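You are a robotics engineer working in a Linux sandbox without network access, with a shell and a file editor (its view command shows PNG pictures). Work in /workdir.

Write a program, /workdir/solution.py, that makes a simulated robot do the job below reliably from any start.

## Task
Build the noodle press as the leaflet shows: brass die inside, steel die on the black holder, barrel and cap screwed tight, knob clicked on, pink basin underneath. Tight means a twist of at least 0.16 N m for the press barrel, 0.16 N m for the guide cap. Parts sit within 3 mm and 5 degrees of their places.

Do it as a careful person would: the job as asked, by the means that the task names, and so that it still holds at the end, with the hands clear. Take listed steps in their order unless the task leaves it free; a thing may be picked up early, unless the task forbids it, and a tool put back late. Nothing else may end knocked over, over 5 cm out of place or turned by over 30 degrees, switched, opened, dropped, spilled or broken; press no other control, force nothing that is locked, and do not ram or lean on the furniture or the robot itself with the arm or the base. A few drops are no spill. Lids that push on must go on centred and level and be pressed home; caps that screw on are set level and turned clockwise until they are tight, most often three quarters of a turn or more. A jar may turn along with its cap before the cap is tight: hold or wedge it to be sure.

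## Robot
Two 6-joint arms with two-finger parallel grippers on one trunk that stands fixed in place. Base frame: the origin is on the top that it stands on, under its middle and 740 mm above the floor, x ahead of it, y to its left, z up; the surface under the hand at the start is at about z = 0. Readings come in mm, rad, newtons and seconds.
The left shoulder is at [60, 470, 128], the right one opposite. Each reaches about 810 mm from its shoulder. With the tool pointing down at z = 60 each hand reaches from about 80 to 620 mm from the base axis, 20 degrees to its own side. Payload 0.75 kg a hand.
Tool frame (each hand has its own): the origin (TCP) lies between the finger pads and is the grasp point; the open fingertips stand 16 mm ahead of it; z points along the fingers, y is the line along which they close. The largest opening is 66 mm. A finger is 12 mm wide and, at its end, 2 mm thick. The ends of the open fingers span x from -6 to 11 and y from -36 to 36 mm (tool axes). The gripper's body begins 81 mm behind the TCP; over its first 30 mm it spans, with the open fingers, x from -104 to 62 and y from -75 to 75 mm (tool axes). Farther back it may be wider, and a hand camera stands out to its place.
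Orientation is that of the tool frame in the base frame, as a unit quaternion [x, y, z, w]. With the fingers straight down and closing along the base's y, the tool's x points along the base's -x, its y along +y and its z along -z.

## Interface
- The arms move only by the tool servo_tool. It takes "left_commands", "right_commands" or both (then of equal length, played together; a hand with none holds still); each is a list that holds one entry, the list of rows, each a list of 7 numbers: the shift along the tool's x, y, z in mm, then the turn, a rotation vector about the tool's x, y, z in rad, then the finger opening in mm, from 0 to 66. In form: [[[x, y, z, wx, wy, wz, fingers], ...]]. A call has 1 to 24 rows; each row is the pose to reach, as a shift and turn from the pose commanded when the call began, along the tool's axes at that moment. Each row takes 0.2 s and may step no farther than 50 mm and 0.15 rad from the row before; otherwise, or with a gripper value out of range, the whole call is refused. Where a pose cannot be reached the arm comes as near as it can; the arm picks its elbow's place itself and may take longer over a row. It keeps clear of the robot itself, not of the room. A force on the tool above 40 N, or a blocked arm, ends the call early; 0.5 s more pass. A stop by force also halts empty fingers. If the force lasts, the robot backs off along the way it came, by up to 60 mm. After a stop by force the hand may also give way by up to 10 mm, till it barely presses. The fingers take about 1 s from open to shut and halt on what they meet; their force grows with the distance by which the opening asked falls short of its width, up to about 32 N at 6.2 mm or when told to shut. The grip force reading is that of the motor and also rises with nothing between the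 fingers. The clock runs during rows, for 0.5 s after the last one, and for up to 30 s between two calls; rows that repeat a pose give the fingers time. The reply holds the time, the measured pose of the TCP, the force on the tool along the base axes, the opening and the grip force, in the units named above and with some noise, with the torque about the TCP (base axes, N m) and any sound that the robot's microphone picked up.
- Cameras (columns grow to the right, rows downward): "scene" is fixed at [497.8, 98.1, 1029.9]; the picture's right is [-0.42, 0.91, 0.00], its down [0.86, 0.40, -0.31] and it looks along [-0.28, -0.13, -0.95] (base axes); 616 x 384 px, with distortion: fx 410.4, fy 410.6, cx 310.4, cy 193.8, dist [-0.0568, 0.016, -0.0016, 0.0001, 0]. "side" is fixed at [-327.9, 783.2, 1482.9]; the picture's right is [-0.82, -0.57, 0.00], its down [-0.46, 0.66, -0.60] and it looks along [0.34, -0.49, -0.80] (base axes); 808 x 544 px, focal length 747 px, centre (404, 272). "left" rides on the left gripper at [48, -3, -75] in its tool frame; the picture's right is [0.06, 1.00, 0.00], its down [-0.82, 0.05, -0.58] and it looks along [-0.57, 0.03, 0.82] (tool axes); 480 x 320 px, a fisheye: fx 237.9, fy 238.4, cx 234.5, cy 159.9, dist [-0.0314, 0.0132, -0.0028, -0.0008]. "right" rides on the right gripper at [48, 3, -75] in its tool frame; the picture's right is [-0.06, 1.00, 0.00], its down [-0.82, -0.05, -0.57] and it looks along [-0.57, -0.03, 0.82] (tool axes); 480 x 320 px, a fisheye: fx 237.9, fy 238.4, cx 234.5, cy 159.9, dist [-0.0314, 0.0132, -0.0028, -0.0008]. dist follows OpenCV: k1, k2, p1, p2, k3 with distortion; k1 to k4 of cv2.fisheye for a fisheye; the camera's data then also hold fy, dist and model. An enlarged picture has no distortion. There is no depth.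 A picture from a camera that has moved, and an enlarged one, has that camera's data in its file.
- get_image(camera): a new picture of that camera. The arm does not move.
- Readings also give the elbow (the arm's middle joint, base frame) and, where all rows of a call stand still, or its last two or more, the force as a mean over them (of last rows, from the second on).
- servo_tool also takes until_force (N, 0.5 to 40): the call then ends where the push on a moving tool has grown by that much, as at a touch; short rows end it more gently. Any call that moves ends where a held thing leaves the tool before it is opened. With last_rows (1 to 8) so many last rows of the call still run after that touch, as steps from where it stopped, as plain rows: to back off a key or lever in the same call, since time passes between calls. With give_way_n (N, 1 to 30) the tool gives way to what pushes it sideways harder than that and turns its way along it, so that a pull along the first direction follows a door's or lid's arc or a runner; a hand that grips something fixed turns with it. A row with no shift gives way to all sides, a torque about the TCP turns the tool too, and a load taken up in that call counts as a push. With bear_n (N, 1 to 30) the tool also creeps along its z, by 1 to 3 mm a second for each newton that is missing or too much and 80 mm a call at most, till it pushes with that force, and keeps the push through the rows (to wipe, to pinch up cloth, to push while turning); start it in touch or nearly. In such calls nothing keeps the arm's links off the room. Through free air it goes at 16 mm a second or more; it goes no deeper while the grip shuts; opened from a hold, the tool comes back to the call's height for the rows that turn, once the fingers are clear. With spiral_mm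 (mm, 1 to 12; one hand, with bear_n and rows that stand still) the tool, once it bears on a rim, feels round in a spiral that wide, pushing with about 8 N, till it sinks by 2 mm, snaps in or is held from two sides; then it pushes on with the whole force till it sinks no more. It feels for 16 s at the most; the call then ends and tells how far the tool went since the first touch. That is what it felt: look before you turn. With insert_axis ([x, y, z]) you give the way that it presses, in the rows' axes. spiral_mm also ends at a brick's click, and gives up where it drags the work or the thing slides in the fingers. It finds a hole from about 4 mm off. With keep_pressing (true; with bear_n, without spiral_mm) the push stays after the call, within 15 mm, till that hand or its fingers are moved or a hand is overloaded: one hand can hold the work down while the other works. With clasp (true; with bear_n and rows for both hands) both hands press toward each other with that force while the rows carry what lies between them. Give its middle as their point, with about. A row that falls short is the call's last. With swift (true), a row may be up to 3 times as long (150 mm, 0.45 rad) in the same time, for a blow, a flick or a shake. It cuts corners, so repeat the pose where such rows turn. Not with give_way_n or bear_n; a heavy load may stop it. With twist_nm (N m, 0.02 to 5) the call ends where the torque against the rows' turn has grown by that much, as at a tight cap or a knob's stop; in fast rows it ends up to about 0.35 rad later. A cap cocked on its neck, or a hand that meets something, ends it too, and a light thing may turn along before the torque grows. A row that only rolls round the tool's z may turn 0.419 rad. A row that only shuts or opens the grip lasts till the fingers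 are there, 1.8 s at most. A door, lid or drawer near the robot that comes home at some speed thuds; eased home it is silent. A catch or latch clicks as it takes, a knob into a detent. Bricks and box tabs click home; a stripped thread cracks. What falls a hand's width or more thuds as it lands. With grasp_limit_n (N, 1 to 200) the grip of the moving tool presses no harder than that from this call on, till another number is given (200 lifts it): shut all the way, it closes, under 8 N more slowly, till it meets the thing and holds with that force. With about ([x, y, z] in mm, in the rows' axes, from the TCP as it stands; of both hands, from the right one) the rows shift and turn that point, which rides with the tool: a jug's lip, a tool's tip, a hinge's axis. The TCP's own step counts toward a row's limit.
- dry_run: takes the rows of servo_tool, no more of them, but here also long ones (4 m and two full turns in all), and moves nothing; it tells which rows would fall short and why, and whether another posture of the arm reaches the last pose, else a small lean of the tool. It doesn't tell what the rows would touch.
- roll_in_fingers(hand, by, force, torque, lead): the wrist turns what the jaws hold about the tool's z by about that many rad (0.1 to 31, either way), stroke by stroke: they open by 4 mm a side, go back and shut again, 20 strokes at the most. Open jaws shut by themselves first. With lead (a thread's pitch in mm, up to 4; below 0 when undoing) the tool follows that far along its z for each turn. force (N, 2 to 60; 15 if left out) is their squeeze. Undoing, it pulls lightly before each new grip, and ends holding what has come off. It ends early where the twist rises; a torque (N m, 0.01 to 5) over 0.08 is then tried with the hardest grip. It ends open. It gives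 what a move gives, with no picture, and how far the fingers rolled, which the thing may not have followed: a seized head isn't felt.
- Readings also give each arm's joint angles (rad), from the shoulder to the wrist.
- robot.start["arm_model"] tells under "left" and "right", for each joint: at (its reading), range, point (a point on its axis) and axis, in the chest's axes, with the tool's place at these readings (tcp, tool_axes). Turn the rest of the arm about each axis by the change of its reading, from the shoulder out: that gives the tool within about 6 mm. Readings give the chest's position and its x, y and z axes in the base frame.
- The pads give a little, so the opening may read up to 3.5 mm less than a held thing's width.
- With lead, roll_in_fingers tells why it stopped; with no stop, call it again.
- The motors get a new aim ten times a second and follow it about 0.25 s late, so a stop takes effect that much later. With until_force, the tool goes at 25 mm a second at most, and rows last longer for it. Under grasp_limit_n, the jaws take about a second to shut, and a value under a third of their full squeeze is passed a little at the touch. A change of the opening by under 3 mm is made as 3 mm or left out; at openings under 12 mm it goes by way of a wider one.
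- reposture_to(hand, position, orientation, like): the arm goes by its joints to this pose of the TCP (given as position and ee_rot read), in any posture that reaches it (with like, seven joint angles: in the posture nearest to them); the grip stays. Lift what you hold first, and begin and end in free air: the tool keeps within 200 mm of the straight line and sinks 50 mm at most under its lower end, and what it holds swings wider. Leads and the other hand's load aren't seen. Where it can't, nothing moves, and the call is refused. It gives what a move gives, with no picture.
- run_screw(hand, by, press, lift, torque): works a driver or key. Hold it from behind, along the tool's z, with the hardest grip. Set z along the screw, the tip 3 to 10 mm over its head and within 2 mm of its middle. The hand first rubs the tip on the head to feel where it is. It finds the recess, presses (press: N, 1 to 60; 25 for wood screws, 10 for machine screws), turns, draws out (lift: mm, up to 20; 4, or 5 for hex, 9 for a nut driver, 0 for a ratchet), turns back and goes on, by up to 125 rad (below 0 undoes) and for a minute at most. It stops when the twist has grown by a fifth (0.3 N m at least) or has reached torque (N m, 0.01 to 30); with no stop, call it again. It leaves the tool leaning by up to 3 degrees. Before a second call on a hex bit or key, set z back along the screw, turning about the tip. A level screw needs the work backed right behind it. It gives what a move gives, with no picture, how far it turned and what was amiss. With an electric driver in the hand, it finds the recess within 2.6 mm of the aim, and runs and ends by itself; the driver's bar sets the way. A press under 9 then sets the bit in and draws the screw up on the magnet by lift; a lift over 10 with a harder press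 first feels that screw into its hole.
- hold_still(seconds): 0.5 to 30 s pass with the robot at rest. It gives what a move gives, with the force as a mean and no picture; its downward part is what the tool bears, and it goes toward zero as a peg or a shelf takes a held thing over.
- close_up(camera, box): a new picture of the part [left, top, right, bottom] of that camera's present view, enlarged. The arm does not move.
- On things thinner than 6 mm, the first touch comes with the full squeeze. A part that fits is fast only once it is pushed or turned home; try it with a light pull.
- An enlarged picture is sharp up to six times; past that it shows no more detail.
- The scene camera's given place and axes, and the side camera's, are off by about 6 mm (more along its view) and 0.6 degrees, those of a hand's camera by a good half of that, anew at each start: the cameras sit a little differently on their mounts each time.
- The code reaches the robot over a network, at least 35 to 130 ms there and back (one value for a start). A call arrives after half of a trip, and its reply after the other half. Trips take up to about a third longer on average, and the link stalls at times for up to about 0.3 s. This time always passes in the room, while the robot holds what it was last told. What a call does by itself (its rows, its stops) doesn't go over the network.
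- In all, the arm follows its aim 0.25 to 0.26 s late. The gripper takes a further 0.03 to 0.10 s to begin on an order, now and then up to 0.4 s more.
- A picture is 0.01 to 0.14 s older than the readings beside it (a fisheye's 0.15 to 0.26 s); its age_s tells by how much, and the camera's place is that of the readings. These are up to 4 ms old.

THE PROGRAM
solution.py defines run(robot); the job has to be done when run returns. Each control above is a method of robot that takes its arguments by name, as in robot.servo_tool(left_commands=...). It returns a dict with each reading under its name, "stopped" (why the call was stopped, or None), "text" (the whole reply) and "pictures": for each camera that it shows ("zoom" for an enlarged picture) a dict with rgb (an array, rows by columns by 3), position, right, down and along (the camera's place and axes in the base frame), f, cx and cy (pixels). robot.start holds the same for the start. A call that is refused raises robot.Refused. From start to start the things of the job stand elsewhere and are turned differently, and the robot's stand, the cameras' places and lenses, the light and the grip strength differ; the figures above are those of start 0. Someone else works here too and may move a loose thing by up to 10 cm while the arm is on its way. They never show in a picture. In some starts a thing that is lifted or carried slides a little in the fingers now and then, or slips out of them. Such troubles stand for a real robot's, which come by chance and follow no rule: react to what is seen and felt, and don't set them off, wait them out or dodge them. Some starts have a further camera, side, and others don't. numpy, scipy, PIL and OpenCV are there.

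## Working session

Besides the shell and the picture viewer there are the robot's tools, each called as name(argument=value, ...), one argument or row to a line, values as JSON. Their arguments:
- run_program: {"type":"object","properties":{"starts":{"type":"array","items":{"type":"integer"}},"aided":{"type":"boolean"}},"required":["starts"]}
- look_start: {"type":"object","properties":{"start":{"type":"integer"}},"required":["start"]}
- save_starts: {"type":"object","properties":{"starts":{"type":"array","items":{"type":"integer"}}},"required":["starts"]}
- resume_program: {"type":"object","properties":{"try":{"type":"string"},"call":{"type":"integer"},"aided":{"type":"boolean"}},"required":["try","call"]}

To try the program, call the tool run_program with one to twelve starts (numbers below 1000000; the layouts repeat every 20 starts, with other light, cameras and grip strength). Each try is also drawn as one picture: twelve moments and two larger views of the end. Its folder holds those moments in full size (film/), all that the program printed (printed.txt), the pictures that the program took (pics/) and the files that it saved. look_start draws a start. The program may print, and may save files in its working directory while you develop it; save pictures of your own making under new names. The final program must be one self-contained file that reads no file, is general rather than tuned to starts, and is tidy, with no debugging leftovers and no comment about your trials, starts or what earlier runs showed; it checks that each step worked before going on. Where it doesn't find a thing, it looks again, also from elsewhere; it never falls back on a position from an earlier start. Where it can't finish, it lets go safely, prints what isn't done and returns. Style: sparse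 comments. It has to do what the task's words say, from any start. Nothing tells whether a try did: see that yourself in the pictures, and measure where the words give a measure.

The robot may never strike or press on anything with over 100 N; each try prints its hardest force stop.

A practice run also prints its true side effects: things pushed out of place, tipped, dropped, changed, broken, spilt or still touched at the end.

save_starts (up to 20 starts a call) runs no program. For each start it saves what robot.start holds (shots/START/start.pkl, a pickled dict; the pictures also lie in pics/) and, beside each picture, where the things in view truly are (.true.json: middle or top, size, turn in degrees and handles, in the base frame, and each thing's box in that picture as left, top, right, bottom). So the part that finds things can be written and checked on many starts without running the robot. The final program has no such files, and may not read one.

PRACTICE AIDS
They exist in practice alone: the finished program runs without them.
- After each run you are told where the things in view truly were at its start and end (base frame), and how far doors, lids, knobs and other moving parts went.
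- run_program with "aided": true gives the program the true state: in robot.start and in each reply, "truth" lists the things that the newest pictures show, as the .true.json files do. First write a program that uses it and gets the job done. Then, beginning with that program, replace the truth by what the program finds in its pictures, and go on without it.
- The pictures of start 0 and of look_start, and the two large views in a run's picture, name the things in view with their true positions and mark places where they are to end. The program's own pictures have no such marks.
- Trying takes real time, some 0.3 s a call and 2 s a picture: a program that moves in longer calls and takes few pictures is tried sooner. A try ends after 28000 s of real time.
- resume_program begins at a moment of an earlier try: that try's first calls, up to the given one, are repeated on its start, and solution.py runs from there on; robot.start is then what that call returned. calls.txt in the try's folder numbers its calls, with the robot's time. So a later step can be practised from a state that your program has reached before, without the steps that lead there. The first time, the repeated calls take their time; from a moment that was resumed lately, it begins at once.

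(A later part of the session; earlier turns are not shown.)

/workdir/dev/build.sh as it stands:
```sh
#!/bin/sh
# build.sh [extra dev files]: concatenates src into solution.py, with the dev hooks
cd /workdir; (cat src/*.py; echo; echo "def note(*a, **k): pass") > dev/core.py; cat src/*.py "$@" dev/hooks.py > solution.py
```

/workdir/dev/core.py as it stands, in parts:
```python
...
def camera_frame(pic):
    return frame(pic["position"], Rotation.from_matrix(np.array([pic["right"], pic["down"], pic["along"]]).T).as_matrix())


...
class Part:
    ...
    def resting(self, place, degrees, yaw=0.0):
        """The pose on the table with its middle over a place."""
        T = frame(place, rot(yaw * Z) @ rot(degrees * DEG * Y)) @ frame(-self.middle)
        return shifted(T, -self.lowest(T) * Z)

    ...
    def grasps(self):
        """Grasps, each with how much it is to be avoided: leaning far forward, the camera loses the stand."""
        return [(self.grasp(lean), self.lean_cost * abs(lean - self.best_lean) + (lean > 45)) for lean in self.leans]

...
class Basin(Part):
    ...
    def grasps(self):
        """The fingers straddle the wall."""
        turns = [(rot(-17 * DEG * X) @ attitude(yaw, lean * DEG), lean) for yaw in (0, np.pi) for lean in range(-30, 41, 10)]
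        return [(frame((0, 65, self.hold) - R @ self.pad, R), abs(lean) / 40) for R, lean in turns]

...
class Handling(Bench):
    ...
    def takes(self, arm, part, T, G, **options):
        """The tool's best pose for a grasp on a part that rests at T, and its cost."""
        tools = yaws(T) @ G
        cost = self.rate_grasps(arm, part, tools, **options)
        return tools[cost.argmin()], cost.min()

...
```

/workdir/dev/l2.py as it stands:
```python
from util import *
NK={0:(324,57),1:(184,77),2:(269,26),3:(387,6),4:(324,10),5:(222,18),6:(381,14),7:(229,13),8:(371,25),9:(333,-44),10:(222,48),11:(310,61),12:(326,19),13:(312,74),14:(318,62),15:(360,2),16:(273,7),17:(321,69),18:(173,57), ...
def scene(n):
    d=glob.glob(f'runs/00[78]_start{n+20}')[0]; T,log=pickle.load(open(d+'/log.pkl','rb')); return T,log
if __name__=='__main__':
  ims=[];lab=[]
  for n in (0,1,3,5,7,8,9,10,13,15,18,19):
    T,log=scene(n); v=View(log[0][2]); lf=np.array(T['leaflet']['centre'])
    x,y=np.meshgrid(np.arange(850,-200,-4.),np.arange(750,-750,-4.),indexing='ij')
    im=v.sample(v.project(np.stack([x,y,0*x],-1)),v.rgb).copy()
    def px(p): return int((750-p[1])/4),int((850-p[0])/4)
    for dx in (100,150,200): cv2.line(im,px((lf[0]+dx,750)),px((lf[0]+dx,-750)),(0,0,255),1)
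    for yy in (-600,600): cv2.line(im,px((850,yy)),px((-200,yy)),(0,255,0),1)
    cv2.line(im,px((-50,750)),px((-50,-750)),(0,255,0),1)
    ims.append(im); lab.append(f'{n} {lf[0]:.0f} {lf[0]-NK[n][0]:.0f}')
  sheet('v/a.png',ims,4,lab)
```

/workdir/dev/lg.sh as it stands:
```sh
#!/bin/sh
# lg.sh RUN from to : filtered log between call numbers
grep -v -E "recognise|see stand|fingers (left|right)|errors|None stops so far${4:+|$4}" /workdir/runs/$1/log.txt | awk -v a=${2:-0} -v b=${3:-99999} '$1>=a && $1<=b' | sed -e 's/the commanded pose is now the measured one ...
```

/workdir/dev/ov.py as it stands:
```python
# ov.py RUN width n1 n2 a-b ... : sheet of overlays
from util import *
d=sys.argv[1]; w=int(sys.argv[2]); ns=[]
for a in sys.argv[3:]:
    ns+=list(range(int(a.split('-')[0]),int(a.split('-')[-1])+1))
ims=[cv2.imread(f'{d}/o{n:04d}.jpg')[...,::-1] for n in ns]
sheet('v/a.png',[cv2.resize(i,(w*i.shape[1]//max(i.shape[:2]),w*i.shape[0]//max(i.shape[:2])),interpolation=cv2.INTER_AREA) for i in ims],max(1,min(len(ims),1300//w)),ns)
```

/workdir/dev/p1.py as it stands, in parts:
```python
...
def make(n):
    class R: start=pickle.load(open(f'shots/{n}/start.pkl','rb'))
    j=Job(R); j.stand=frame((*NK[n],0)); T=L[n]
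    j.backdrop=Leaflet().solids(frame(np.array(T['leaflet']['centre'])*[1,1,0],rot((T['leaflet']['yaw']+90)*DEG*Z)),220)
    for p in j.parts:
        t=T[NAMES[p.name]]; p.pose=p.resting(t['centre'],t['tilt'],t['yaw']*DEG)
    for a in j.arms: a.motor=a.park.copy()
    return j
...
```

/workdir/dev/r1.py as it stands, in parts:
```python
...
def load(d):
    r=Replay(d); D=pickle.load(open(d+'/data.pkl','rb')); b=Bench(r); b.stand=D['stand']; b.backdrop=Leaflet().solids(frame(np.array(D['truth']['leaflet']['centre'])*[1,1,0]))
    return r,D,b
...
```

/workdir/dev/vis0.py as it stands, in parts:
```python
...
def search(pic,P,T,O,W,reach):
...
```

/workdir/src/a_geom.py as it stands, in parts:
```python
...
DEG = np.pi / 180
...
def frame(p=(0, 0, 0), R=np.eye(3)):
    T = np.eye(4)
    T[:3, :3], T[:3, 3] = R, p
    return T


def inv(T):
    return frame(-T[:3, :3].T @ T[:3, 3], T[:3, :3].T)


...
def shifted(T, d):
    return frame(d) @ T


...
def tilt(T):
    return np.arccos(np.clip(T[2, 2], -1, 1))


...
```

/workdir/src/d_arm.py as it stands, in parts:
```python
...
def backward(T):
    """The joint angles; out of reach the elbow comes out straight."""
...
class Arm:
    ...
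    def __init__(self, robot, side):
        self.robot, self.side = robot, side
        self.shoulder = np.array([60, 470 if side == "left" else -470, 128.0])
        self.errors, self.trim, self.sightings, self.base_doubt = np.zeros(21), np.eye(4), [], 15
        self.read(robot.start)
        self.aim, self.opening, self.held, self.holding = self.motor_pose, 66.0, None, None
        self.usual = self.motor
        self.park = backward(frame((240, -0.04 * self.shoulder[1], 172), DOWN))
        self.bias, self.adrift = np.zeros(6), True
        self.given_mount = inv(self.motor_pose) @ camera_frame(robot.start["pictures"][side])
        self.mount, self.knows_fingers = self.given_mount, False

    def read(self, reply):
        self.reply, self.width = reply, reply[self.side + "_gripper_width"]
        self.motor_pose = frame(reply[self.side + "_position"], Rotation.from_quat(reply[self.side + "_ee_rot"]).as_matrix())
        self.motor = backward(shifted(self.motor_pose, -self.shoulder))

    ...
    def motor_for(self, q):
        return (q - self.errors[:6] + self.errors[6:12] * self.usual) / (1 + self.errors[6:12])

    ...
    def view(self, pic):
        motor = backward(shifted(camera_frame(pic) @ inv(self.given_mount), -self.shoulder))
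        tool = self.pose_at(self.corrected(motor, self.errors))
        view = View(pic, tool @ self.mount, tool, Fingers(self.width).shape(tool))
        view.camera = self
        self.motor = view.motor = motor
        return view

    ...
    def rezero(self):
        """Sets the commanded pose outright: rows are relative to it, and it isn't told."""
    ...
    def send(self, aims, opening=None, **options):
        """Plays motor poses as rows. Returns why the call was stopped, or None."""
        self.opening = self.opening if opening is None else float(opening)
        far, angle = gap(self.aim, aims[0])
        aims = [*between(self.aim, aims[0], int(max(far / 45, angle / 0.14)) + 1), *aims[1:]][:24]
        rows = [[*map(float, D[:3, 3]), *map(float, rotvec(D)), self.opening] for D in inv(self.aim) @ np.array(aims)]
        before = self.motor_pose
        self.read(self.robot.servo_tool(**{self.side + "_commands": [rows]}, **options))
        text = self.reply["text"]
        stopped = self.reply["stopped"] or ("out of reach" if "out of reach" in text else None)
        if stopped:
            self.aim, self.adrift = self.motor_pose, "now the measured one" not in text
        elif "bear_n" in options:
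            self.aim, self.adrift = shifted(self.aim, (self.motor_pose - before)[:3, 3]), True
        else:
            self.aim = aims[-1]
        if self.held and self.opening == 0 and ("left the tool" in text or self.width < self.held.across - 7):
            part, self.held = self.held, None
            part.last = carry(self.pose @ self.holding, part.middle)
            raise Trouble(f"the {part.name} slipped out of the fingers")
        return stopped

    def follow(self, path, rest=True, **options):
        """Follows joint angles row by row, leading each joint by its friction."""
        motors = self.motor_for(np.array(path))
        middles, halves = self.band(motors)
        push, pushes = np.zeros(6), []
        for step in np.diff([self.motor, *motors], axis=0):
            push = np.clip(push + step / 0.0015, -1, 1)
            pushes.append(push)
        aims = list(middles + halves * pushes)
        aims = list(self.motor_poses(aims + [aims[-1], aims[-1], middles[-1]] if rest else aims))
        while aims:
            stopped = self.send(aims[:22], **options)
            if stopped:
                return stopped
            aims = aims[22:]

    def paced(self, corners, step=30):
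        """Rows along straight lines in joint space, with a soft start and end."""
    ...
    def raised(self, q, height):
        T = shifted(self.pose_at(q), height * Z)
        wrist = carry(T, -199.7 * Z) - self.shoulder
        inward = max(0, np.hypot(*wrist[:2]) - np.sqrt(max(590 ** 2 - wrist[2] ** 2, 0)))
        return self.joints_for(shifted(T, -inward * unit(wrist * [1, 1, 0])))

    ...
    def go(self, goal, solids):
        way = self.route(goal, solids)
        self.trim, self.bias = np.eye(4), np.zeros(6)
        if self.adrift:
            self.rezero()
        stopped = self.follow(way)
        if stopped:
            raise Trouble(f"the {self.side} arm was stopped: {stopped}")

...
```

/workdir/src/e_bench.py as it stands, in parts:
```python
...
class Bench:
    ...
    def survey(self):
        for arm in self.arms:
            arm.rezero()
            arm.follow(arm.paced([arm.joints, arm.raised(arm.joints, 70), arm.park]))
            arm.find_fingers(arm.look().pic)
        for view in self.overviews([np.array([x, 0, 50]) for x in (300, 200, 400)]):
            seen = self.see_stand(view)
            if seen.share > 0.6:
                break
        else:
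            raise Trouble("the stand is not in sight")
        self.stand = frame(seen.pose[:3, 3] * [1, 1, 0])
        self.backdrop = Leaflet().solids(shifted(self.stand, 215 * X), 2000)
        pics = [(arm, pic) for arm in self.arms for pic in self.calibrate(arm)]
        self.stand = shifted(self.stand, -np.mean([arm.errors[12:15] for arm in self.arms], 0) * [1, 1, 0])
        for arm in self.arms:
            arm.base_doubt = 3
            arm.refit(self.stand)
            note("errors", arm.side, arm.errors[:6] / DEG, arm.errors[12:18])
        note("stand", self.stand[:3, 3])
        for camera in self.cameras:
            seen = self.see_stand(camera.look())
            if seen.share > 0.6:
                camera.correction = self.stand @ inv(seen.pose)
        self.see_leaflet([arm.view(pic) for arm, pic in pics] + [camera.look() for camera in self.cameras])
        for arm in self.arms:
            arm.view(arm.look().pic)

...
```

```bash
cd /workdir && grep -n "DONE cap" runs/034_start5[134]/log.txt; n=$(grep "DONE cap" runs/034_start53/log.txt | cut -d' ' -f1); W=200 dev/lg.sh 034_start53 $n $((n+75)) | head -60
```

```text
runs/034_start51/log.txt:335:600 DONE cap
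runs/034_start53/log.txt:352:620 DONE cap
runs/034_start54/log.txt:288:448 DONE cap
620 measure cap 0.71 [-0.46  0.82  0.08] [ 0.38 -0.05  0.  ] #217
620 screwed True 3.79 0.08 0.38
620 DONE cap
621 TRUTH {'name': 'guide cap', 'centre': [317.0, 60.0, 168.0], 'yaw': 22.0, 'tilt': 0, 'foot_top_z': [157.0, 178.0]}
621 PLAN knob right 35.00 36
627 measure knob 0.99 [-0.61  0.41 -1.89] [0.59 0.58 0.  ] #218
630 measure knob 0.98 [ 0.07 -0.19  0.6 ] [ 0.56  0.5  -0.  ] #219
633 measure knob 0.98 [0.57 0.16 0.05] [ 0.63  0.51 -0.  ] #220
635 gripped 44.00 27.00 [-0.57 -0.68 -0.82]
638 measure knob 0.93 [-0.09  0.   -0.06] [ 0.79  0.32 -0.01] #221
641 sight 0.90 [-0.6  -2.04  0.91] [-0.11  0.08 -0.23] #222
642 measure knob 0.97 [-0.11 -0.34  0.31] [ 0.   -0.05  0.  ] #223
645 sight 1.00 [ 0.95  0.46 -1.04] [0.17 0.15 0.06] #224
646 measure knob 0.97 [ 0.05  0.13 -0.38] [ 0.05  0.04 -0.  ] #225
646 off [-0.86  0.7  -0.12] 0.17
653 sight 0.99 [-0.42  0.4   1.3 ] [ 0.15 -0.01 -0.04] #226
654 measure knob 0.94 [-0.04 -0.02  0.11] [-0.05 -0.07  0.  ] #227
654 off [ 0.8   0.21 -3.17] 0.07
656 sight 0.98 [-0.02 -0.18  0.77] [ 0.12 -0.16 -0.03] #228
657 measure knob 0.96 [ 0.01  0.05 -0.05] [0.   0.01 0.  ] #229
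657 GATE 16 False [ 0.01  0.81 -0.26] 0.49 [-0.5, -0.5, 0.3]
658 press 14 -0.68 [1.8, 3.5, 15.5]
659 press 17 -1.00 [3.3, 4.5, 21.1]
660   >> None heard: snap
660 press 20 -2.36 [2.8, 3.5, 25.0]
664 sight 0.78 [-0.05  1.92 -0.25] [ 0.16  0.16 -0.27] #230
665 measure knob 0.67 [-0.52  0.44  4.24] [-0.95  1.46  0.2 ] #231
665 inspect knob [-0.15  4.76  1.18] 9.80
665 TROUBLE the knob doesn't sit right
666 TRUTH {'name': 'wooden knob', 'centre': [317.0, 61.0, 230.0], 'yaw': -46.0, 'tilt': 0, 'foot_top_z': [212.0, 248.0]}
667 PLAN knob left 25.00 36
673 measure knob 0.43 [-1.14 -5.93 -1.38] [0.1  0.38 0.07] #232
673 TROUBLE the knob is not where it should be
674 TRUTH {'name': 'wooden knob', 'centre': [317.0, 61.0, 230.0], 'yaw': -46.0, 'tilt': 0, 'foot_top_z': [212.0, 248.0]}
```

```bash
cd /workdir && python dev/ov.py runs/034_start53 400 228 229 230 231
```

```text
(no output)
```

View /workdir/v/a.png

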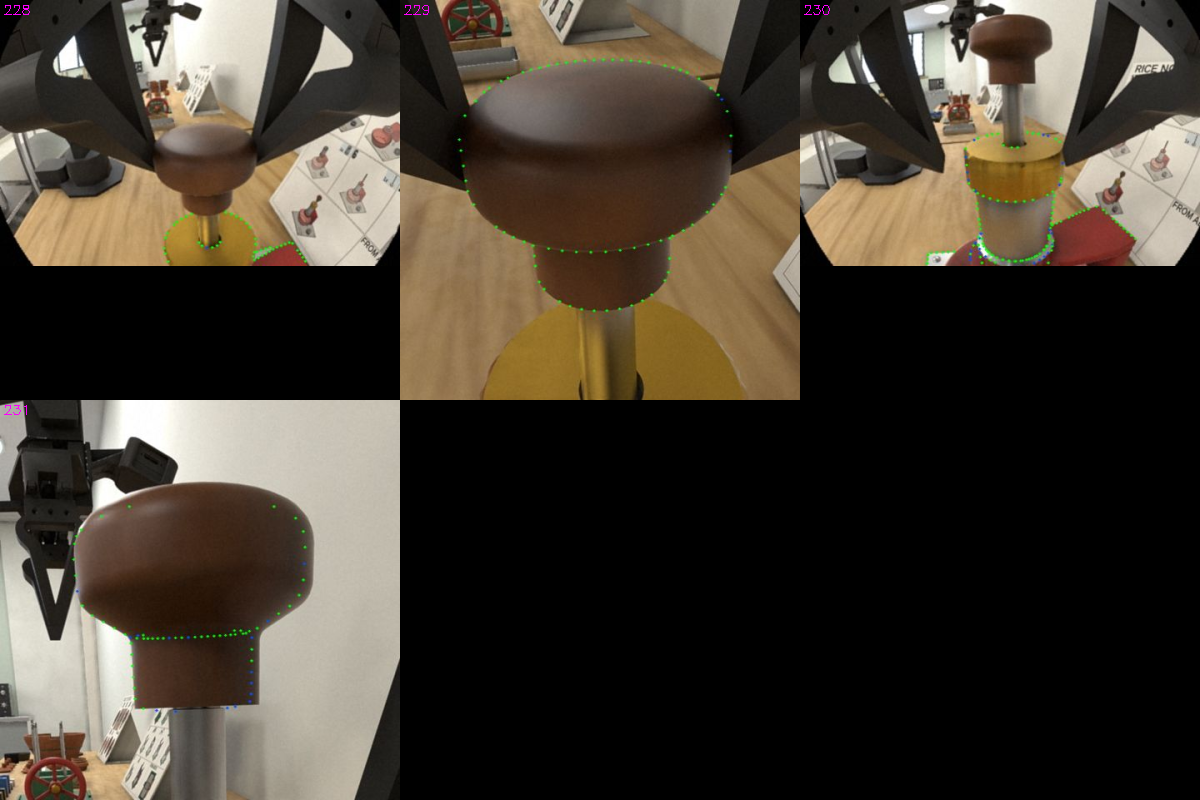

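```bash
cd /workdir && grep -E "TROUBLE|PLAN|SHIFT|DONE|TRUTH" runs/034_start47/log.txt | cut -c1-150 | head -50; cat dev/p1.py
```

```text
69 PLAN basin left 19.65 20
72 TROUBLE the basin is not where it should be
73 TRUTH {'name': 'noodle basin', 'centre': [40.0, 261.0, 24.0], 'yaw': -158.0, 'tilt': 0, 'foot_top_z': [0.0, 47.0]}
75 PLAN basin left 19.65 20
111 TROUBLE the basin doesn't sit right
112 TRUTH {'name': 'noodle basin', 'centre': [216.0, 12.0, 28.0], 'yaw': -134.0, 'tilt': 0, 'foot_top_z': [4.0, 51.0]}
113 PLAN basin left 17.00 20
144 DONE basin
145 TRUTH {'name': 'noodle basin', 'centre': [217.0, 10.0, 28.0], 'yaw': -134.0, 'tilt': 0, 'foot_top_z': [4.0, 51.0]}
145 PLAN steel die right 10.00 26
174 DONE steel die
175 TRUTH {'name': 'coarse die', 'centre': [253.0, -98.0, 21.0], 'yaw': -60.0, 'tilt': 0, 'foot_top_z': [13.0, 28.0]}
175 PLAN brass die right 10.00 46
209 DONE brass die
210 TRUTH {'name': 'fine die', 'centre': [217.0, 11.0, 96.0], 'yaw': -60.0, 'tilt': 0, 'foot_top_z': [88.0, 103.0]}
210 PLAN barrel left 50.00 40
300 DONE barrel
301 TRUTH {'name': 'press barrel', 'centre': [217.0, 10.0, 128.0], 'yaw': 10.0, 'tilt': 0, 'foot_top_z': [86.0, 171.0]}
301 PLAN plunger right 20.00 73
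393 TROUBLE the plunger is caught on its way down
394 TRUTH {'name': 'press plunger', 'centre': [217.0, 11.0, 232.0], 'yaw': 173.0, 'tilt': 3, 'foot_top_z': [168.0, 296.0]}
402 PLAN plunger right 25.00 74
433 DONE plunger
434 TRUTH {'name': 'press plunger', 'centre': [217.0, 11.0, 166.0], 'yaw': 173.0, 'tilt': 0, 'foot_top_z': [103.0, 228.0]}
434 SHIFT knob right [ 240. -260.    0.] 0.00
457 SHIFT knob right [ 240. -260.    0.] 0.00
477 SHIFT knob right [ 240. -260.    0.] 0.00
496 SHIFT knob right [ 240. -260.    0.] 0.00
515 SHIFT knob right [ 240. -260.    0.] 0.00
535 TROUBLE no way to bring the cap to its place
536 TRUTH {'name': 'guide cap', 'centre': [-27.0, -192.0, 11.0], 'yaw': -117.0, 'tilt': 0, 'foot_top_z': [0.0, 21.0]}
537 SHIFT knob right [ 240. -260.    0.] 0.00
557 SHIFT knob right [ 240. -260.    0.] 0.00
578 SHIFT knob right [ 240. -260.    0.] 0.00
598 SHIFT knob right [ 240. -260.    0.] 0.00
618 SHIFT knob right [ 240. -260.    0.] 0.00
638 TROUBLE no way to bring the cap to its place
639 TRUTH {'name': 'guide cap', 'centre': [-27.0, -192.0, 11.0], 'yaw': -117.0, 'tilt': 0, 'foot_top_z': [0.0, 21.0]}
640 SHIFT knob right [ 240. -260.    0.] 0.00
660 SHIFT knob right [ 240. -260.    0.] 0.00
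680 SHIFT knob right [ 240. -260.    0.] 0.00
700 SHIFT knob right [ 240. -260.    0.] 0.00
721 SHIFT knob right [ 240. -260.    0.] 0.00
740 TROUBLE no way to bring the cap to its place
741 TRUTH {'name': 'guide cap', 'centre': [-27.0, -192.0, 11.0], 'yaw': -117.0, 'tilt': 0, 'foot_top_z': [0.0, 21.0]}
742 SHIFT knob right [ 240. -260.    0.] 0.00
762 SHIFT knob right [ 240. -260.    0.] 0.00
781 SHIFT knob right [ 240. -260.    0.] 0.00
801 SHIFT knob right [ 240. -260.    0.] 0.00
821 SHIFT knob right [ 240. -260.    0.] 0.00
# offline planner check on all layouts
from util import *
from l2 import NK
import time
from multiprocessing import Pool
from r1 import NAMES
NK.update({0:(322,62),1:(171,60),2:(267,10),3:(369,11),4:(318,9),5:(220,10),6:(370,10),7:(220,12),8:(369,9),9:(319,-40),10:(217,60),19:(317,10)})
L=pickle.load(open('dev/layouts.pkl','rb'))
def make(n):
    class R: start=pickle.load(open(f'shots/{n}/start.pkl','rb'))
    j=Job(R); j.stand=frame((*NK[n],0)); T=L[n]
    j.backdrop=Leaflet().solids(frame(np.array(T['leaflet']['centre'])*[1,1,0],rot((T['leaflet']['yaw']+90)*DEG*Z)),220)
    for p in j.parts:
        t=T[NAMES[p.name]]; p.pose=p.resting(t['centre'],t['tilt'],t['yaw']*DEG)
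    for a in j.arms: a.motor=a.park.copy()
    return j
def one(n):
    j=make(n); row=[]; t=time.time()
    for p in j.parts:
        holds=j.holds(p); h=j.best_hold(p,p.pose,holds)
        if h:
            c=[x[0] for x in holds if x[1] is h[0] and x[2] is h[1]][0]
            row.append(f"{h[0].side[0]}{180-tilt(h[1])/DEG:3.0f} {j.takes(h[0],p,p.pose,h[1])[1]:.1f}+{c:.1f}")
        else: row.append(f"NONE {len(holds):3d}   ")
        p.pose=j.stand@frame(p.seat); p.mounted=True
        if p.tight:
            try: a,G,f,l=j.plan_strokes(p); row.append(f"[{a.side[0]}{180-tilt(G)/DEG:2.0f} {(f-l)/DEG:3.0f}]")
            except Trouble: row.append("[NONE]")
            p.pose=j.stand@frame(p.tight*Z); j.model.fixed.append(p)
    return f"{n:2d} "+" | ".join(row)+f" {time.time()-t:.0f}s"
if __name__=='__main__':
    with Pool(2) as P: print("\n".join(P.map(one,[int(a) for a in sys.argv[1:]] or range(20),1)))
```

```bash
cd /workdir && python - <<'E'
import pickle,numpy as np
L=pickle.load(open('dev/layouts.pkl','rb'))
for n in range(20):
    print(n,' '.join(f"{k.split()[-1][:4] if 'die' not in k else k[:4]}({v['centre'][0]:.0f},{v['centre'][1]:.0f}{',t%d'%v['tilt'] if v.get('tilt') else ''})" for k,v in L[n].items() if any(s in k for s in ('basin','die','barrel','plunger','cap','knob'))))
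print(L[7].keys())
E
grep -E "recognise cap" runs/034_start47/log.txt | head -3; cat runs/034_start47/printed.txt | head -20; ls runs/034_start47
```

```text
0 basi(194,246) fine(108,-89) coar(309,-384) plun(37,-164) barr(363,224,t93) cap(256,-160) knob(528,-245)
1 basi(68,272) fine(98,-94) coar(17,-91) plun(0,-189) barr(255,270,t93) cap(349,-258) knob(227,-138)
2 basi(166,277) fine(237,-256) coar(195,-329) plun(395,-408) barr(355,160,t93) cap(361,-208) knob(186,-160)
3 basi(257,274) fine(447,-363) coar(202,-220) plun(529,-301) barr(532,310,t93) cap(451,-181) knob(286,-318)
4 basi(314,367) fine(516,-264) coar(365,-159) plun(212,-371) barr(205,166,t93) cap(368,-259) knob(146,-261)
5 basi(1,266) fine(173,-392) coar(107,-188) plun(350,-274) barr(300,342,t93) cap(217,-282) knob(126,-314)
6 basi(226,213) fine(570,-356) coar(419,-193) plun(105,-122) barr(424,185,t93) cap(370,-308) knob(379,-432)
7 basi(124,254) fine(266,-282) coar(281,-207) plun(244,-424) barr(297,237,t93) cap(-27,-192) knob(458,-292)
8 basi(174,69) fine(236,-198) coar(402,-275) plun(511,-259) barr(387,205,t93) cap(389,-184) knob(620,-215)
9 basi(205,264) fine(314,-407) coar(290,-319) plun(356,-263) barr(390,123,t93) cap(406,-388) knob(14,-226)
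10 basi(103,213) fine(254,-162) coar(362,-215) plun(329,-297) barr(302,331,t93) cap(173,-222) knob(227,-350)
11 basi(125,164) fine(251,-144) coar(77,-129) plun(199,-238) barr(396,190,t93) cap(492,-213) knob(287,-279)
12 basi(153,157) fine(236,-210) coar(229,-345) plun(383,-193) barr(378,204,t93) cap(402,-370) knob(166,-208)
13 basi(207,296) fine(206,-297) coar(255,-146) plun(336,-145) barr(377,286,t93) cap(485,-289) knob(310,-262)
14 basi(227,203) fine(169,-135) coar(242,-331) plun(73,-218) barr(350,347,t93) cap(327,-220) knob(355,-352)
15 basi(239,304) fine(399,-220) coar(440,-311) plun(224,-173) barr(401,301,t93) cap(493,-215) knob(186,-275)
16 basi(172,161) fine(289,-358) coar(140,-156) plun(126,-297) barr(365,278,t93) cap(343,-222) knob(219,-243)
17 basi(113,184) fine(424,-176) coar(304,-361) plun(488,-277) barr(346,255,t93) cap(299,-177) knob(146,-130)
18 basi(44,263) fine(114,-103) coar(27,-122) plun(275,-178) barr(256,228,t93) cap(228,-371) knob(50,-252)
19 basi(222,179) fine(415,-243) coar(290,-287) plun(511,-353) barr(465,286,t93) cap(304,-191) knob(346,-391)
dict_keys(['noodle basin', 'fine die', 'coarse die', 'press plunger', 'press barrel', 'guide cap', 'wooden knob', 'leaflet'])
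55 recognise cap 0 0.66 [ -21.21 -186.78   10.86] #30
55 recognise cap 180 0.43 [ -21.26 -186.59   10.79] #31
55 recognise cap 90 0.20 [ -21.67 -168.52   28.46] #32
74 the basin is not where it should be
113 the basin doesn't sit right
395 the plunger is caught on its way down
537 no way to bring the cap to its place
640 no way to bring the cap to its place
742 no way to bring the cap to its place
843 no way to bring the cap to its place
946 no way to bring the cap to its place
1048 no way to bring the cap to its place
1150 no way to bring the cap to its place
1249 no way to bring the cap to its place
Stopped: no way to bring the cap to its place
Not done: cap, knob
calls.pkl
calls.txt
film
film.png
log.txt
o0001.jpg
o0002.jpg
o0003.jpg
o0004.jpg
o0005.jpg
o0006.jpg
o0007.jpg
o0008.jpg
o0009.jpg
o0010.jpg
o0011.jpg
o0012.jpg
o0013.jpg
o0014.jpg
o0015.jpg
o0016.jpg
o0017.jpg
o0018.jpg
o0019.jpg
o0020.jpg
o0021.jpg
o0022.jpg
o0023.jpg
o0024.jpg
o0025.jpg
o0026.jpg
o0027.jpg
o0028.jpg
o0029.jpg
o0030.jpg
o0031.jpg
o0032.jpg
o0033.jpg
o0034.jpg
o0035.jpg
o0036.jpg
o0037.jpg
o0038.jpg
o0039.jpg
o0040.jpg
o0041.jpg
o0042.jpg
o0043.jpg
o0044.jpg
o0045.jpg
o0046.jpg
o0047.jpg
o0048.jpg
o0049.jpg
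o0050.jpg
o0051.jpg
o0052.jpg
o0053.jpg
o0054.jpg
o0055.jpg
o0056.jpg
o0057.jpg
o0058.jpg
o0059.jpg
o0060.jpg
o0061.jpg
o0062.jpg
o0063.jpg
o0064.jpg
o0065.jpg
o0066.jpg
o0067.jpg
o0068.jpg
o0069.jpg
o0070.jpg
o0071.jpg
o0072.jpg
o0073.jpg
o0074.jpg
o0075.jpg
o0076.jpg
o0077.jpg
o0078.jpg
o0079.jpg
o0080.jpg
o0081.jpg
o0082.jpg
o0083.jpg
o0084.jpg
o0085.jpg
o0086.jpg
o0087.jpg
o0088.jpg
o0089.jpg
o0090.jpg
o0091.jpg
o0092.jpg
o0093.jpg
o0094.jpg
o0095.jpg
o0096.jpg
o0097.jpg
o0098.jpg
o0099.jpg
o0100.jpg
o0101.jpg
o0102.jpg
o0103.jpg
o0104.jpg
o0105.jpg
o0106.jpg
o0107.jpg
o0108.jpg
o0109.jpg
o0110.jpg
o0111.jpg
o0112.jpg
o0113.jpg
o0114.jpg
o0115.jpg
o0116.jpg
o0117.jpg
o0118.jpg
o0119.jpg
o0120.jpg
o0121.jpg
o0122.jpg
o0123.jpg
o0124.jpg
o0125.jpg
o0126.jpg
o0127.jpg
o0128.jpg
o0129.jpg
o0130.jpg
o0131.jpg
o0132.jpg
o0133.jpg
o0134.jpg
o0135.jpg
o0136.jpg
o0137.jpg
o0138.jpg
o0139.jpg
o0140.jpg
o0141.jpg
o0142.jpg
o0143.jpg
o0144.jpg
o0145.jpg
o0146.jpg
o0147.jpg
o0148.jpg
o0149.jpg
o0150.jpg
o0151.jpg
o0152.jpg
o0153.jpg
o0154.jpg
o0155.jpg
o0156.jpg
o0157.jpg
o0158.jpg
o0159.jpg
o0160.jpg
o0161.jpg
o0162.jpg
o0163.jpg
o0164.jpg
o0165.jpg
o0166.jpg
o0167.jpg
o0168.jpg
o0169.jpg
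o0170.jpg
o0171.jpg
o0172.jpg
o0173.jpg
o0174.jpg
o0175.jpg
o0176.jpg
o0177.jpg
o0178.jpg
o0179.jpg
o0180.jpg
o0181.jpg
o0182.jpg
o0183.jpg
o0184.jpg
o0185.jpg
o0186.jpg
o0187.jpg
o0188.jpg
o0189.jpg
o0190.jpg
o0191.jpg
o0192.jpg
o0193.jpg
o0194.jpg
o0195.jpg
o0196.jpg
o0197.jpg
o0198.jpg
o0199.jpg
o0200.jpg
o0201.jpg
o0202.jpg
o0203.jpg
o0204.jpg
o0205.jpg
o0206.jpg
o0207.jpg
o0208.jpg
o0209.jpg
o0210.jpg
o0211.jpg
o0212.jpg
o0213.jpg
o0214.jpg
o0215.jpg
o0216.jpg
o0217.jpg
o0218.jpg
o0219.jpg
o0220.jpg
o0221.jpg
o0222.jpg
o0223.jpg
o0224.jpg
o0225.jpg
o0226.jpg
o0227.jpg
o0228.jpg
o0229.jpg
o0230.jpg
o0231.jpg
o0232.jpg
o0233.jpg
o0234.jpg
o0235.jpg
o0236.jpg
o0237.jpg
o0238.jpg
o0239.jpg
o0240.jpg
o0241.jpg
o0242.jpg
o0243.jpg
o0244.jpg
o0245.jpg
o0246.jpg
o0247.jpg
o0248.jpg
o0249.jpg
o0250.jpg
o0251.jpg
o0252.jpg
o0253.jpg
o0254.jpg
o0255.jpg
o0256.jpg
o0257.jpg
o0258.jpg
o0259.jpg
o0260.jpg
o0261.jpg
o0262.jpg
o0263.jpg
o0264.jpg
o0265.jpg
o0266.jpg
o0267.jpg
o0268.jpg
o0269.jpg
o0270.jpg
o0271.jpg
o0272.jpg
o0273.jpg
o0274.jpg
o0275.jpg
o0276.jpg
o0277.jpg
o0278.jpg
o0279.jpg
o0280.jpg
o0281.jpg
o0282.jpg
o0283.jpg
o0284.jpg
o0285.jpg
o0286.jpg
o0287.jpg
o0288.jpg
o0289.jpg
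o0290.jpg
o0291.jpg
o0292.jpg
o0293.jpg
o0294.jpg
o0295.jpg
o0296.jpg
o0297.jpg
o0298.jpg
o0299.jpg
o0300.jpg
o0301.jpg
o0302.jpg
o0303.jpg
o0304.jpg
o0305.jpg
o0306.jpg
o0307.jpg
o0308.jpg
o0309.jpg
o0310.jpg
o0311.jpg
o0312.jpg
o0313.jpg
o0314.jpg
o0315.jpg
o0316.jpg
o0317.jpg
o0318.jpg
o0319.jpg
o0320.jpg
o0321.jpg
o0322.jpg
o0323.jpg
o0324.jpg
o0325.jpg
o0326.jpg
o0327.jpg
o0328.jpg
o0329.jpg
o0330.jpg
o0331.jpg
o0332.jpg
o0333.jpg
o0334.jpg
o0335.jpg
o0336.jpg
o0337.jpg
o0338.jpg
o0339.jpg
o0340.jpg
o0341.jpg
o0342.jpg
o0343.jpg
o0344.jpg
o0345.jpg
o0346.jpg
o0347.jpg
o0348.jpg
o0349.jpg
o0350.jpg
o0351.jpg
o0352.jpg
o0353.jpg
o0354.jpg
o0355.jpg
o0356.jpg
o0357.jpg
o0358.jpg
o0359.jpg
o0360.jpg
o0361.jpg
o0362.jpg
o0363.jpg
o0364.jpg
o0365.jpg
o0366.jpg
o0367.jpg
o0368.jpg
pics
printed.txt
solution.py
```

```bash
cd /workdir && grep -h "errors right" runs/03[0-4]_*/log.txt | cut -c1-100 | sort -u -k4 | head -24; grep "errors" runs/034_start47/log.txt; grep -n "CRASH\|dry_run" -r dev/*.py | head
```

```text
37 errors right [ 0.34 -0.24  0.25 -1.24  0.58  0.39] [-1.29  1.51 -0.51 -0.05 -0.64 -0.11]
39 errors right [ 0.4  -0.49  0.2  -0.58  0.78 -1.46] [ 0.56  0.8  -0.54  0.13  0.35  0.13]
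39 errors right [ 0.46  0.38 -0.21 -2.36 -0.54 -2.46] [-3.77 -2.36 -0.64  0.34  0.43  0.11]
37 errors right [ 0.59 -0.64  0.32 -0.64  0.82 -1.32] [ 0.4   0.75 -0.95  0.13  0.66  0.17]
38 errors right [ 0.61  0.18  0.13 -2.61 -0.88 -2.16] [-3.72 -1.71 -0.87  0.33  0.6   0.05]
38 errors right [ 0.64 -0.6   0.54 -1.06  0.16 -1.74] [ 0.87 -1.31 -0.66 -0.25  0.13 -0.03]
36 errors right [ 0.65 -0.6   0.61 -1.03  0.02 -1.78] [ 1.03 -0.72 -0.22 -0.06  0.14 -0.03]
37 errors right [ 0.7  -0.83  1.13 -1.47  0.08  1.14] [-1.73  0.52 -1.11 -0.04 -0.12  0.05]
41 errors right [ 0.94 -0.15  0.4  -2.69 -1.82  0.94] [-3.08 -0.49 -0.52 -0.57  0.52 -0.23]
39 errors right [ 1.06 -0.4   0.75 -2.67 -1.93  1.04] [-2.96 -0.29 -0.53 -0.4   0.55 -0.08]
39 errors right [-1.43 -0.15 -0.61  4.49 -0.39 -0.71] [ 1.82 -0.51  0.07 -0.4   0.03  0.16]
37 errors right [-1.43 -0.57  0.    4.65 -0.72 -0.82] [ 2.02  0.17  0.11 -0.27  0.4  -0.01]
39 errors right [-1.43 -0.15 -0.61  4.49 -0.39 -0.71] [ 1.82 -0.51  0.07 -0.4   0.03  0.16]
39 errors left [-0.68 -0.09  0.32  2.02 -2.72 -1.67] [-2.96  1.29 -0.24  0.44  0.94  0.14]
dev/calls.py:15:    elif n=='dry_run': print('   ',r['text'][:400])
dev/e7.py:10:        t = robot.dry_run(**{A.side + "_commands": [[[*map(float, D[:3, 3]), *map(float, rotvec(D)), 66.]]]})
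dev/hooks.py:43:        print("CRASH", repr(e)[:300], [f"{f.name}:{f.lineno}" for f in traceback.extract_tb(e.__traceback__)][-5:])
dev/rec.py:20:        print("CRASH", repr(e)[:300], [f"{f.name}:{f.lineno}" for f in traceback.extract_tb(e.__traceback__)][-5:])
```

```bash
cd /workdir && cat > /tmp/d.py <<'E'
import pickle,glob,numpy as np,re
L=pickle.load(open('dev/layouts.pkl','rb')); seen=set()
for f in sorted(glob.glob('runs/0*_start*/calls.pkl')):
    n=int(re.search(r'start(\d+)',f).group(1))
    try: log=pickle.load(open(f,'rb'))
    except Exception: continue
    first={}
    for i,(k,kw,r) in enumerate(log):
        if isinstance(r,dict):
            for t in r.get('truth',[]) or []:
                nm=t['name']
                if nm not in L[n%20] or nm=='leaflet': continue
                c=np.array(t['centre']); c0=np.array(L[n%20][nm]['centre'])
                if nm not in first and np.hypot(*(c-c0)[:2])>8:
                    first[nm]=1
                    if abs(c[2]-c0[2])<1.5 and np.hypot(*(c-c0)[:2])<120 and (n,nm) not in seen:
                        seen.add((n,nm)); print(f[5:17],nm,c0[:2],'->',c[:2],round(float(np.hypot(*(c-c0)[:2]))),t['yaw']-L[n%20][nm]['yaw'])
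E
python /tmp/d.py
```

```text
020_start13/ coarse die [ 255. -146.] -> [ 179. -101.] 88 -6.0
025_start10/ wooden knob [ 227. -350.] -> [ 153. -295.] 92 17.0
025_start2/c press barrel [355. 160.] -> [325. 151.] 31 298.0
029_start42/ press barrel [355. 160.] -> [288. 176.] 69 81.0
032_start47/ noodle basin [124. 254.] -> [176. 260.] 52 0.0
032_start53/ press barrel [377. 286.] -> [380. 271.] 15 83.0
034_start54/ press barrel [350. 347.] -> [431. 290.] 99 -117.0
```

```bash
cd /workdir && python - <<'E'
import re
p='src/d_arm.py'; s=open(p).read()
s=s.replace('''        self.given_mount = inv(self.motor_pose) @ camera_frame(robot.start["pictures"][side])
        self.mount, self.knows_fingers = self.given_mount, False
''','''        camera = camera_frame(robot.start["pictures"][side])
        self.given_mount = frame((48, -2.9 * np.sign(self.shoulder[1]), -74.6), (inv(self.motor_pose) @ camera)[:3, :3])
        self.camera_shift = (camera - self.motor_pose @ self.given_mount)[:3, 3]
        self.mount, self.knows_fingers, self.heard_snap = self.given_mount, False, False
''')
s=s.replace("motor = backward(shifted(camera_frame(pic) @ inv(self.given_mount), -self.shoulder))","motor = backward(shifted(camera_frame(pic) @ inv(self.given_mount), -self.shoulder - self.camera_shift))")
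s=s.replace('''        if stopped:
            self.aim, self.adrift = self.motor_pose, "now the measured one" not in text
''','''        self.heard_snap |= "snap" in text or "click" in text
        if stopped:
            self.aim, self.adrift = self.motor_pose, True
''')
s=s.replace('''        motors = self.motor_for(np.array(path))
        middles, halves''','''        if self.adrift:
            self.rezero()
        motors = self.motor_for(np.array(path))
        middles, halves''')
s=s.replace('''        if self.adrift:
            self.rezero()
        stopped = self.follow(way)''','''        stopped = self.follow(way)''')
open(p,'w').write(s)
p='src/e_bench.py'; s=open(p).read()
s=s.replace('''            arm.rezero()
            arm.follow(arm.paced([arm.joints, arm.raised(arm.joints, 70), arm.park]))''','''            arm.follow(arm.paced([arm.joints, arm.raised(arm.joints, 70), arm.park]))''')
open(p,'w').write(s)
E
sh dev/build.sh; cat > dev/p2.py <<'E'
# how far beyond the waist limit a part can be taken
from p1 import *
j=make(7); a=j.arms[0]
for p in j.parts: p.pose=p.resting((500,400,0),0)
n=np.array([-np.sin(1.335),np.cos(1.335),0]); u=np.array([np.cos(1.335),np.sin(1.335),0])
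for p in j.parts:
    row=[]
    for far in (180,260,340):
        best=None
        for d in range(200,60,-5):
            T=p.resting(np.array([60,-470,0])+far*u+d*n,p.tilts[0])
            ok=[round(180-tilt(G)/DEG)*np.sign(G[2,0]) for G,_ in p.grasps() if np.isfinite(j.takes(a,p,T,G)[1])]
            if ok: best=(d,ok[0],T[:2,3].round()); break
        row.append(best)
    print(p.name,row)
E
cd dev && cd .. && PYTHONPATH=$PYTHONPATH:dev python dev/p2.py
```

```text
basin [(165, np.float64(-43.0), array([ -58., -256.])), (165, np.float64(-43.0), array([ -40., -179.])), (160, np.float64(-43.0), array([ -16., -102.]))]
steel die [(165, np.float64(-55.0), array([ -58., -256.])), (165, np.float64(-55.0), array([ -40., -179.])), (165, np.float64(-55.0), array([ -21., -101.]))]
brass die [(165, np.float64(-55.0), array([ -58., -256.])), (165, np.float64(-55.0), array([ -40., -179.])), (165, np.float64(-55.0), array([ -21., -101.]))]
barrel [(165, np.float64(40.0), array([-101., -256.])), (165, np.float64(40.0), array([ -82., -179.])), (150, np.float64(40.0), array([ -49., -104.]))]
plunger [(195, np.float64(-80.0), array([ -88., -249.])), (195, np.float64(-80.0), array([ -69., -172.])), (195, np.float64(-85.0), array([-50., -94.]))]
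cap [(145, np.float64(45.0), array([ -39., -261.])), (140, np.float64(45.0), array([ -15., -184.])), (140, np.float64(45.0), array([   3., -107.]))]
knob [(160, np.float64(-55.0), array([ -54., -258.])), (160, np.float64(-55.0), array([ -35., -180.])), (160, np.float64(-55.0), array([ -16., -102.]))]
```

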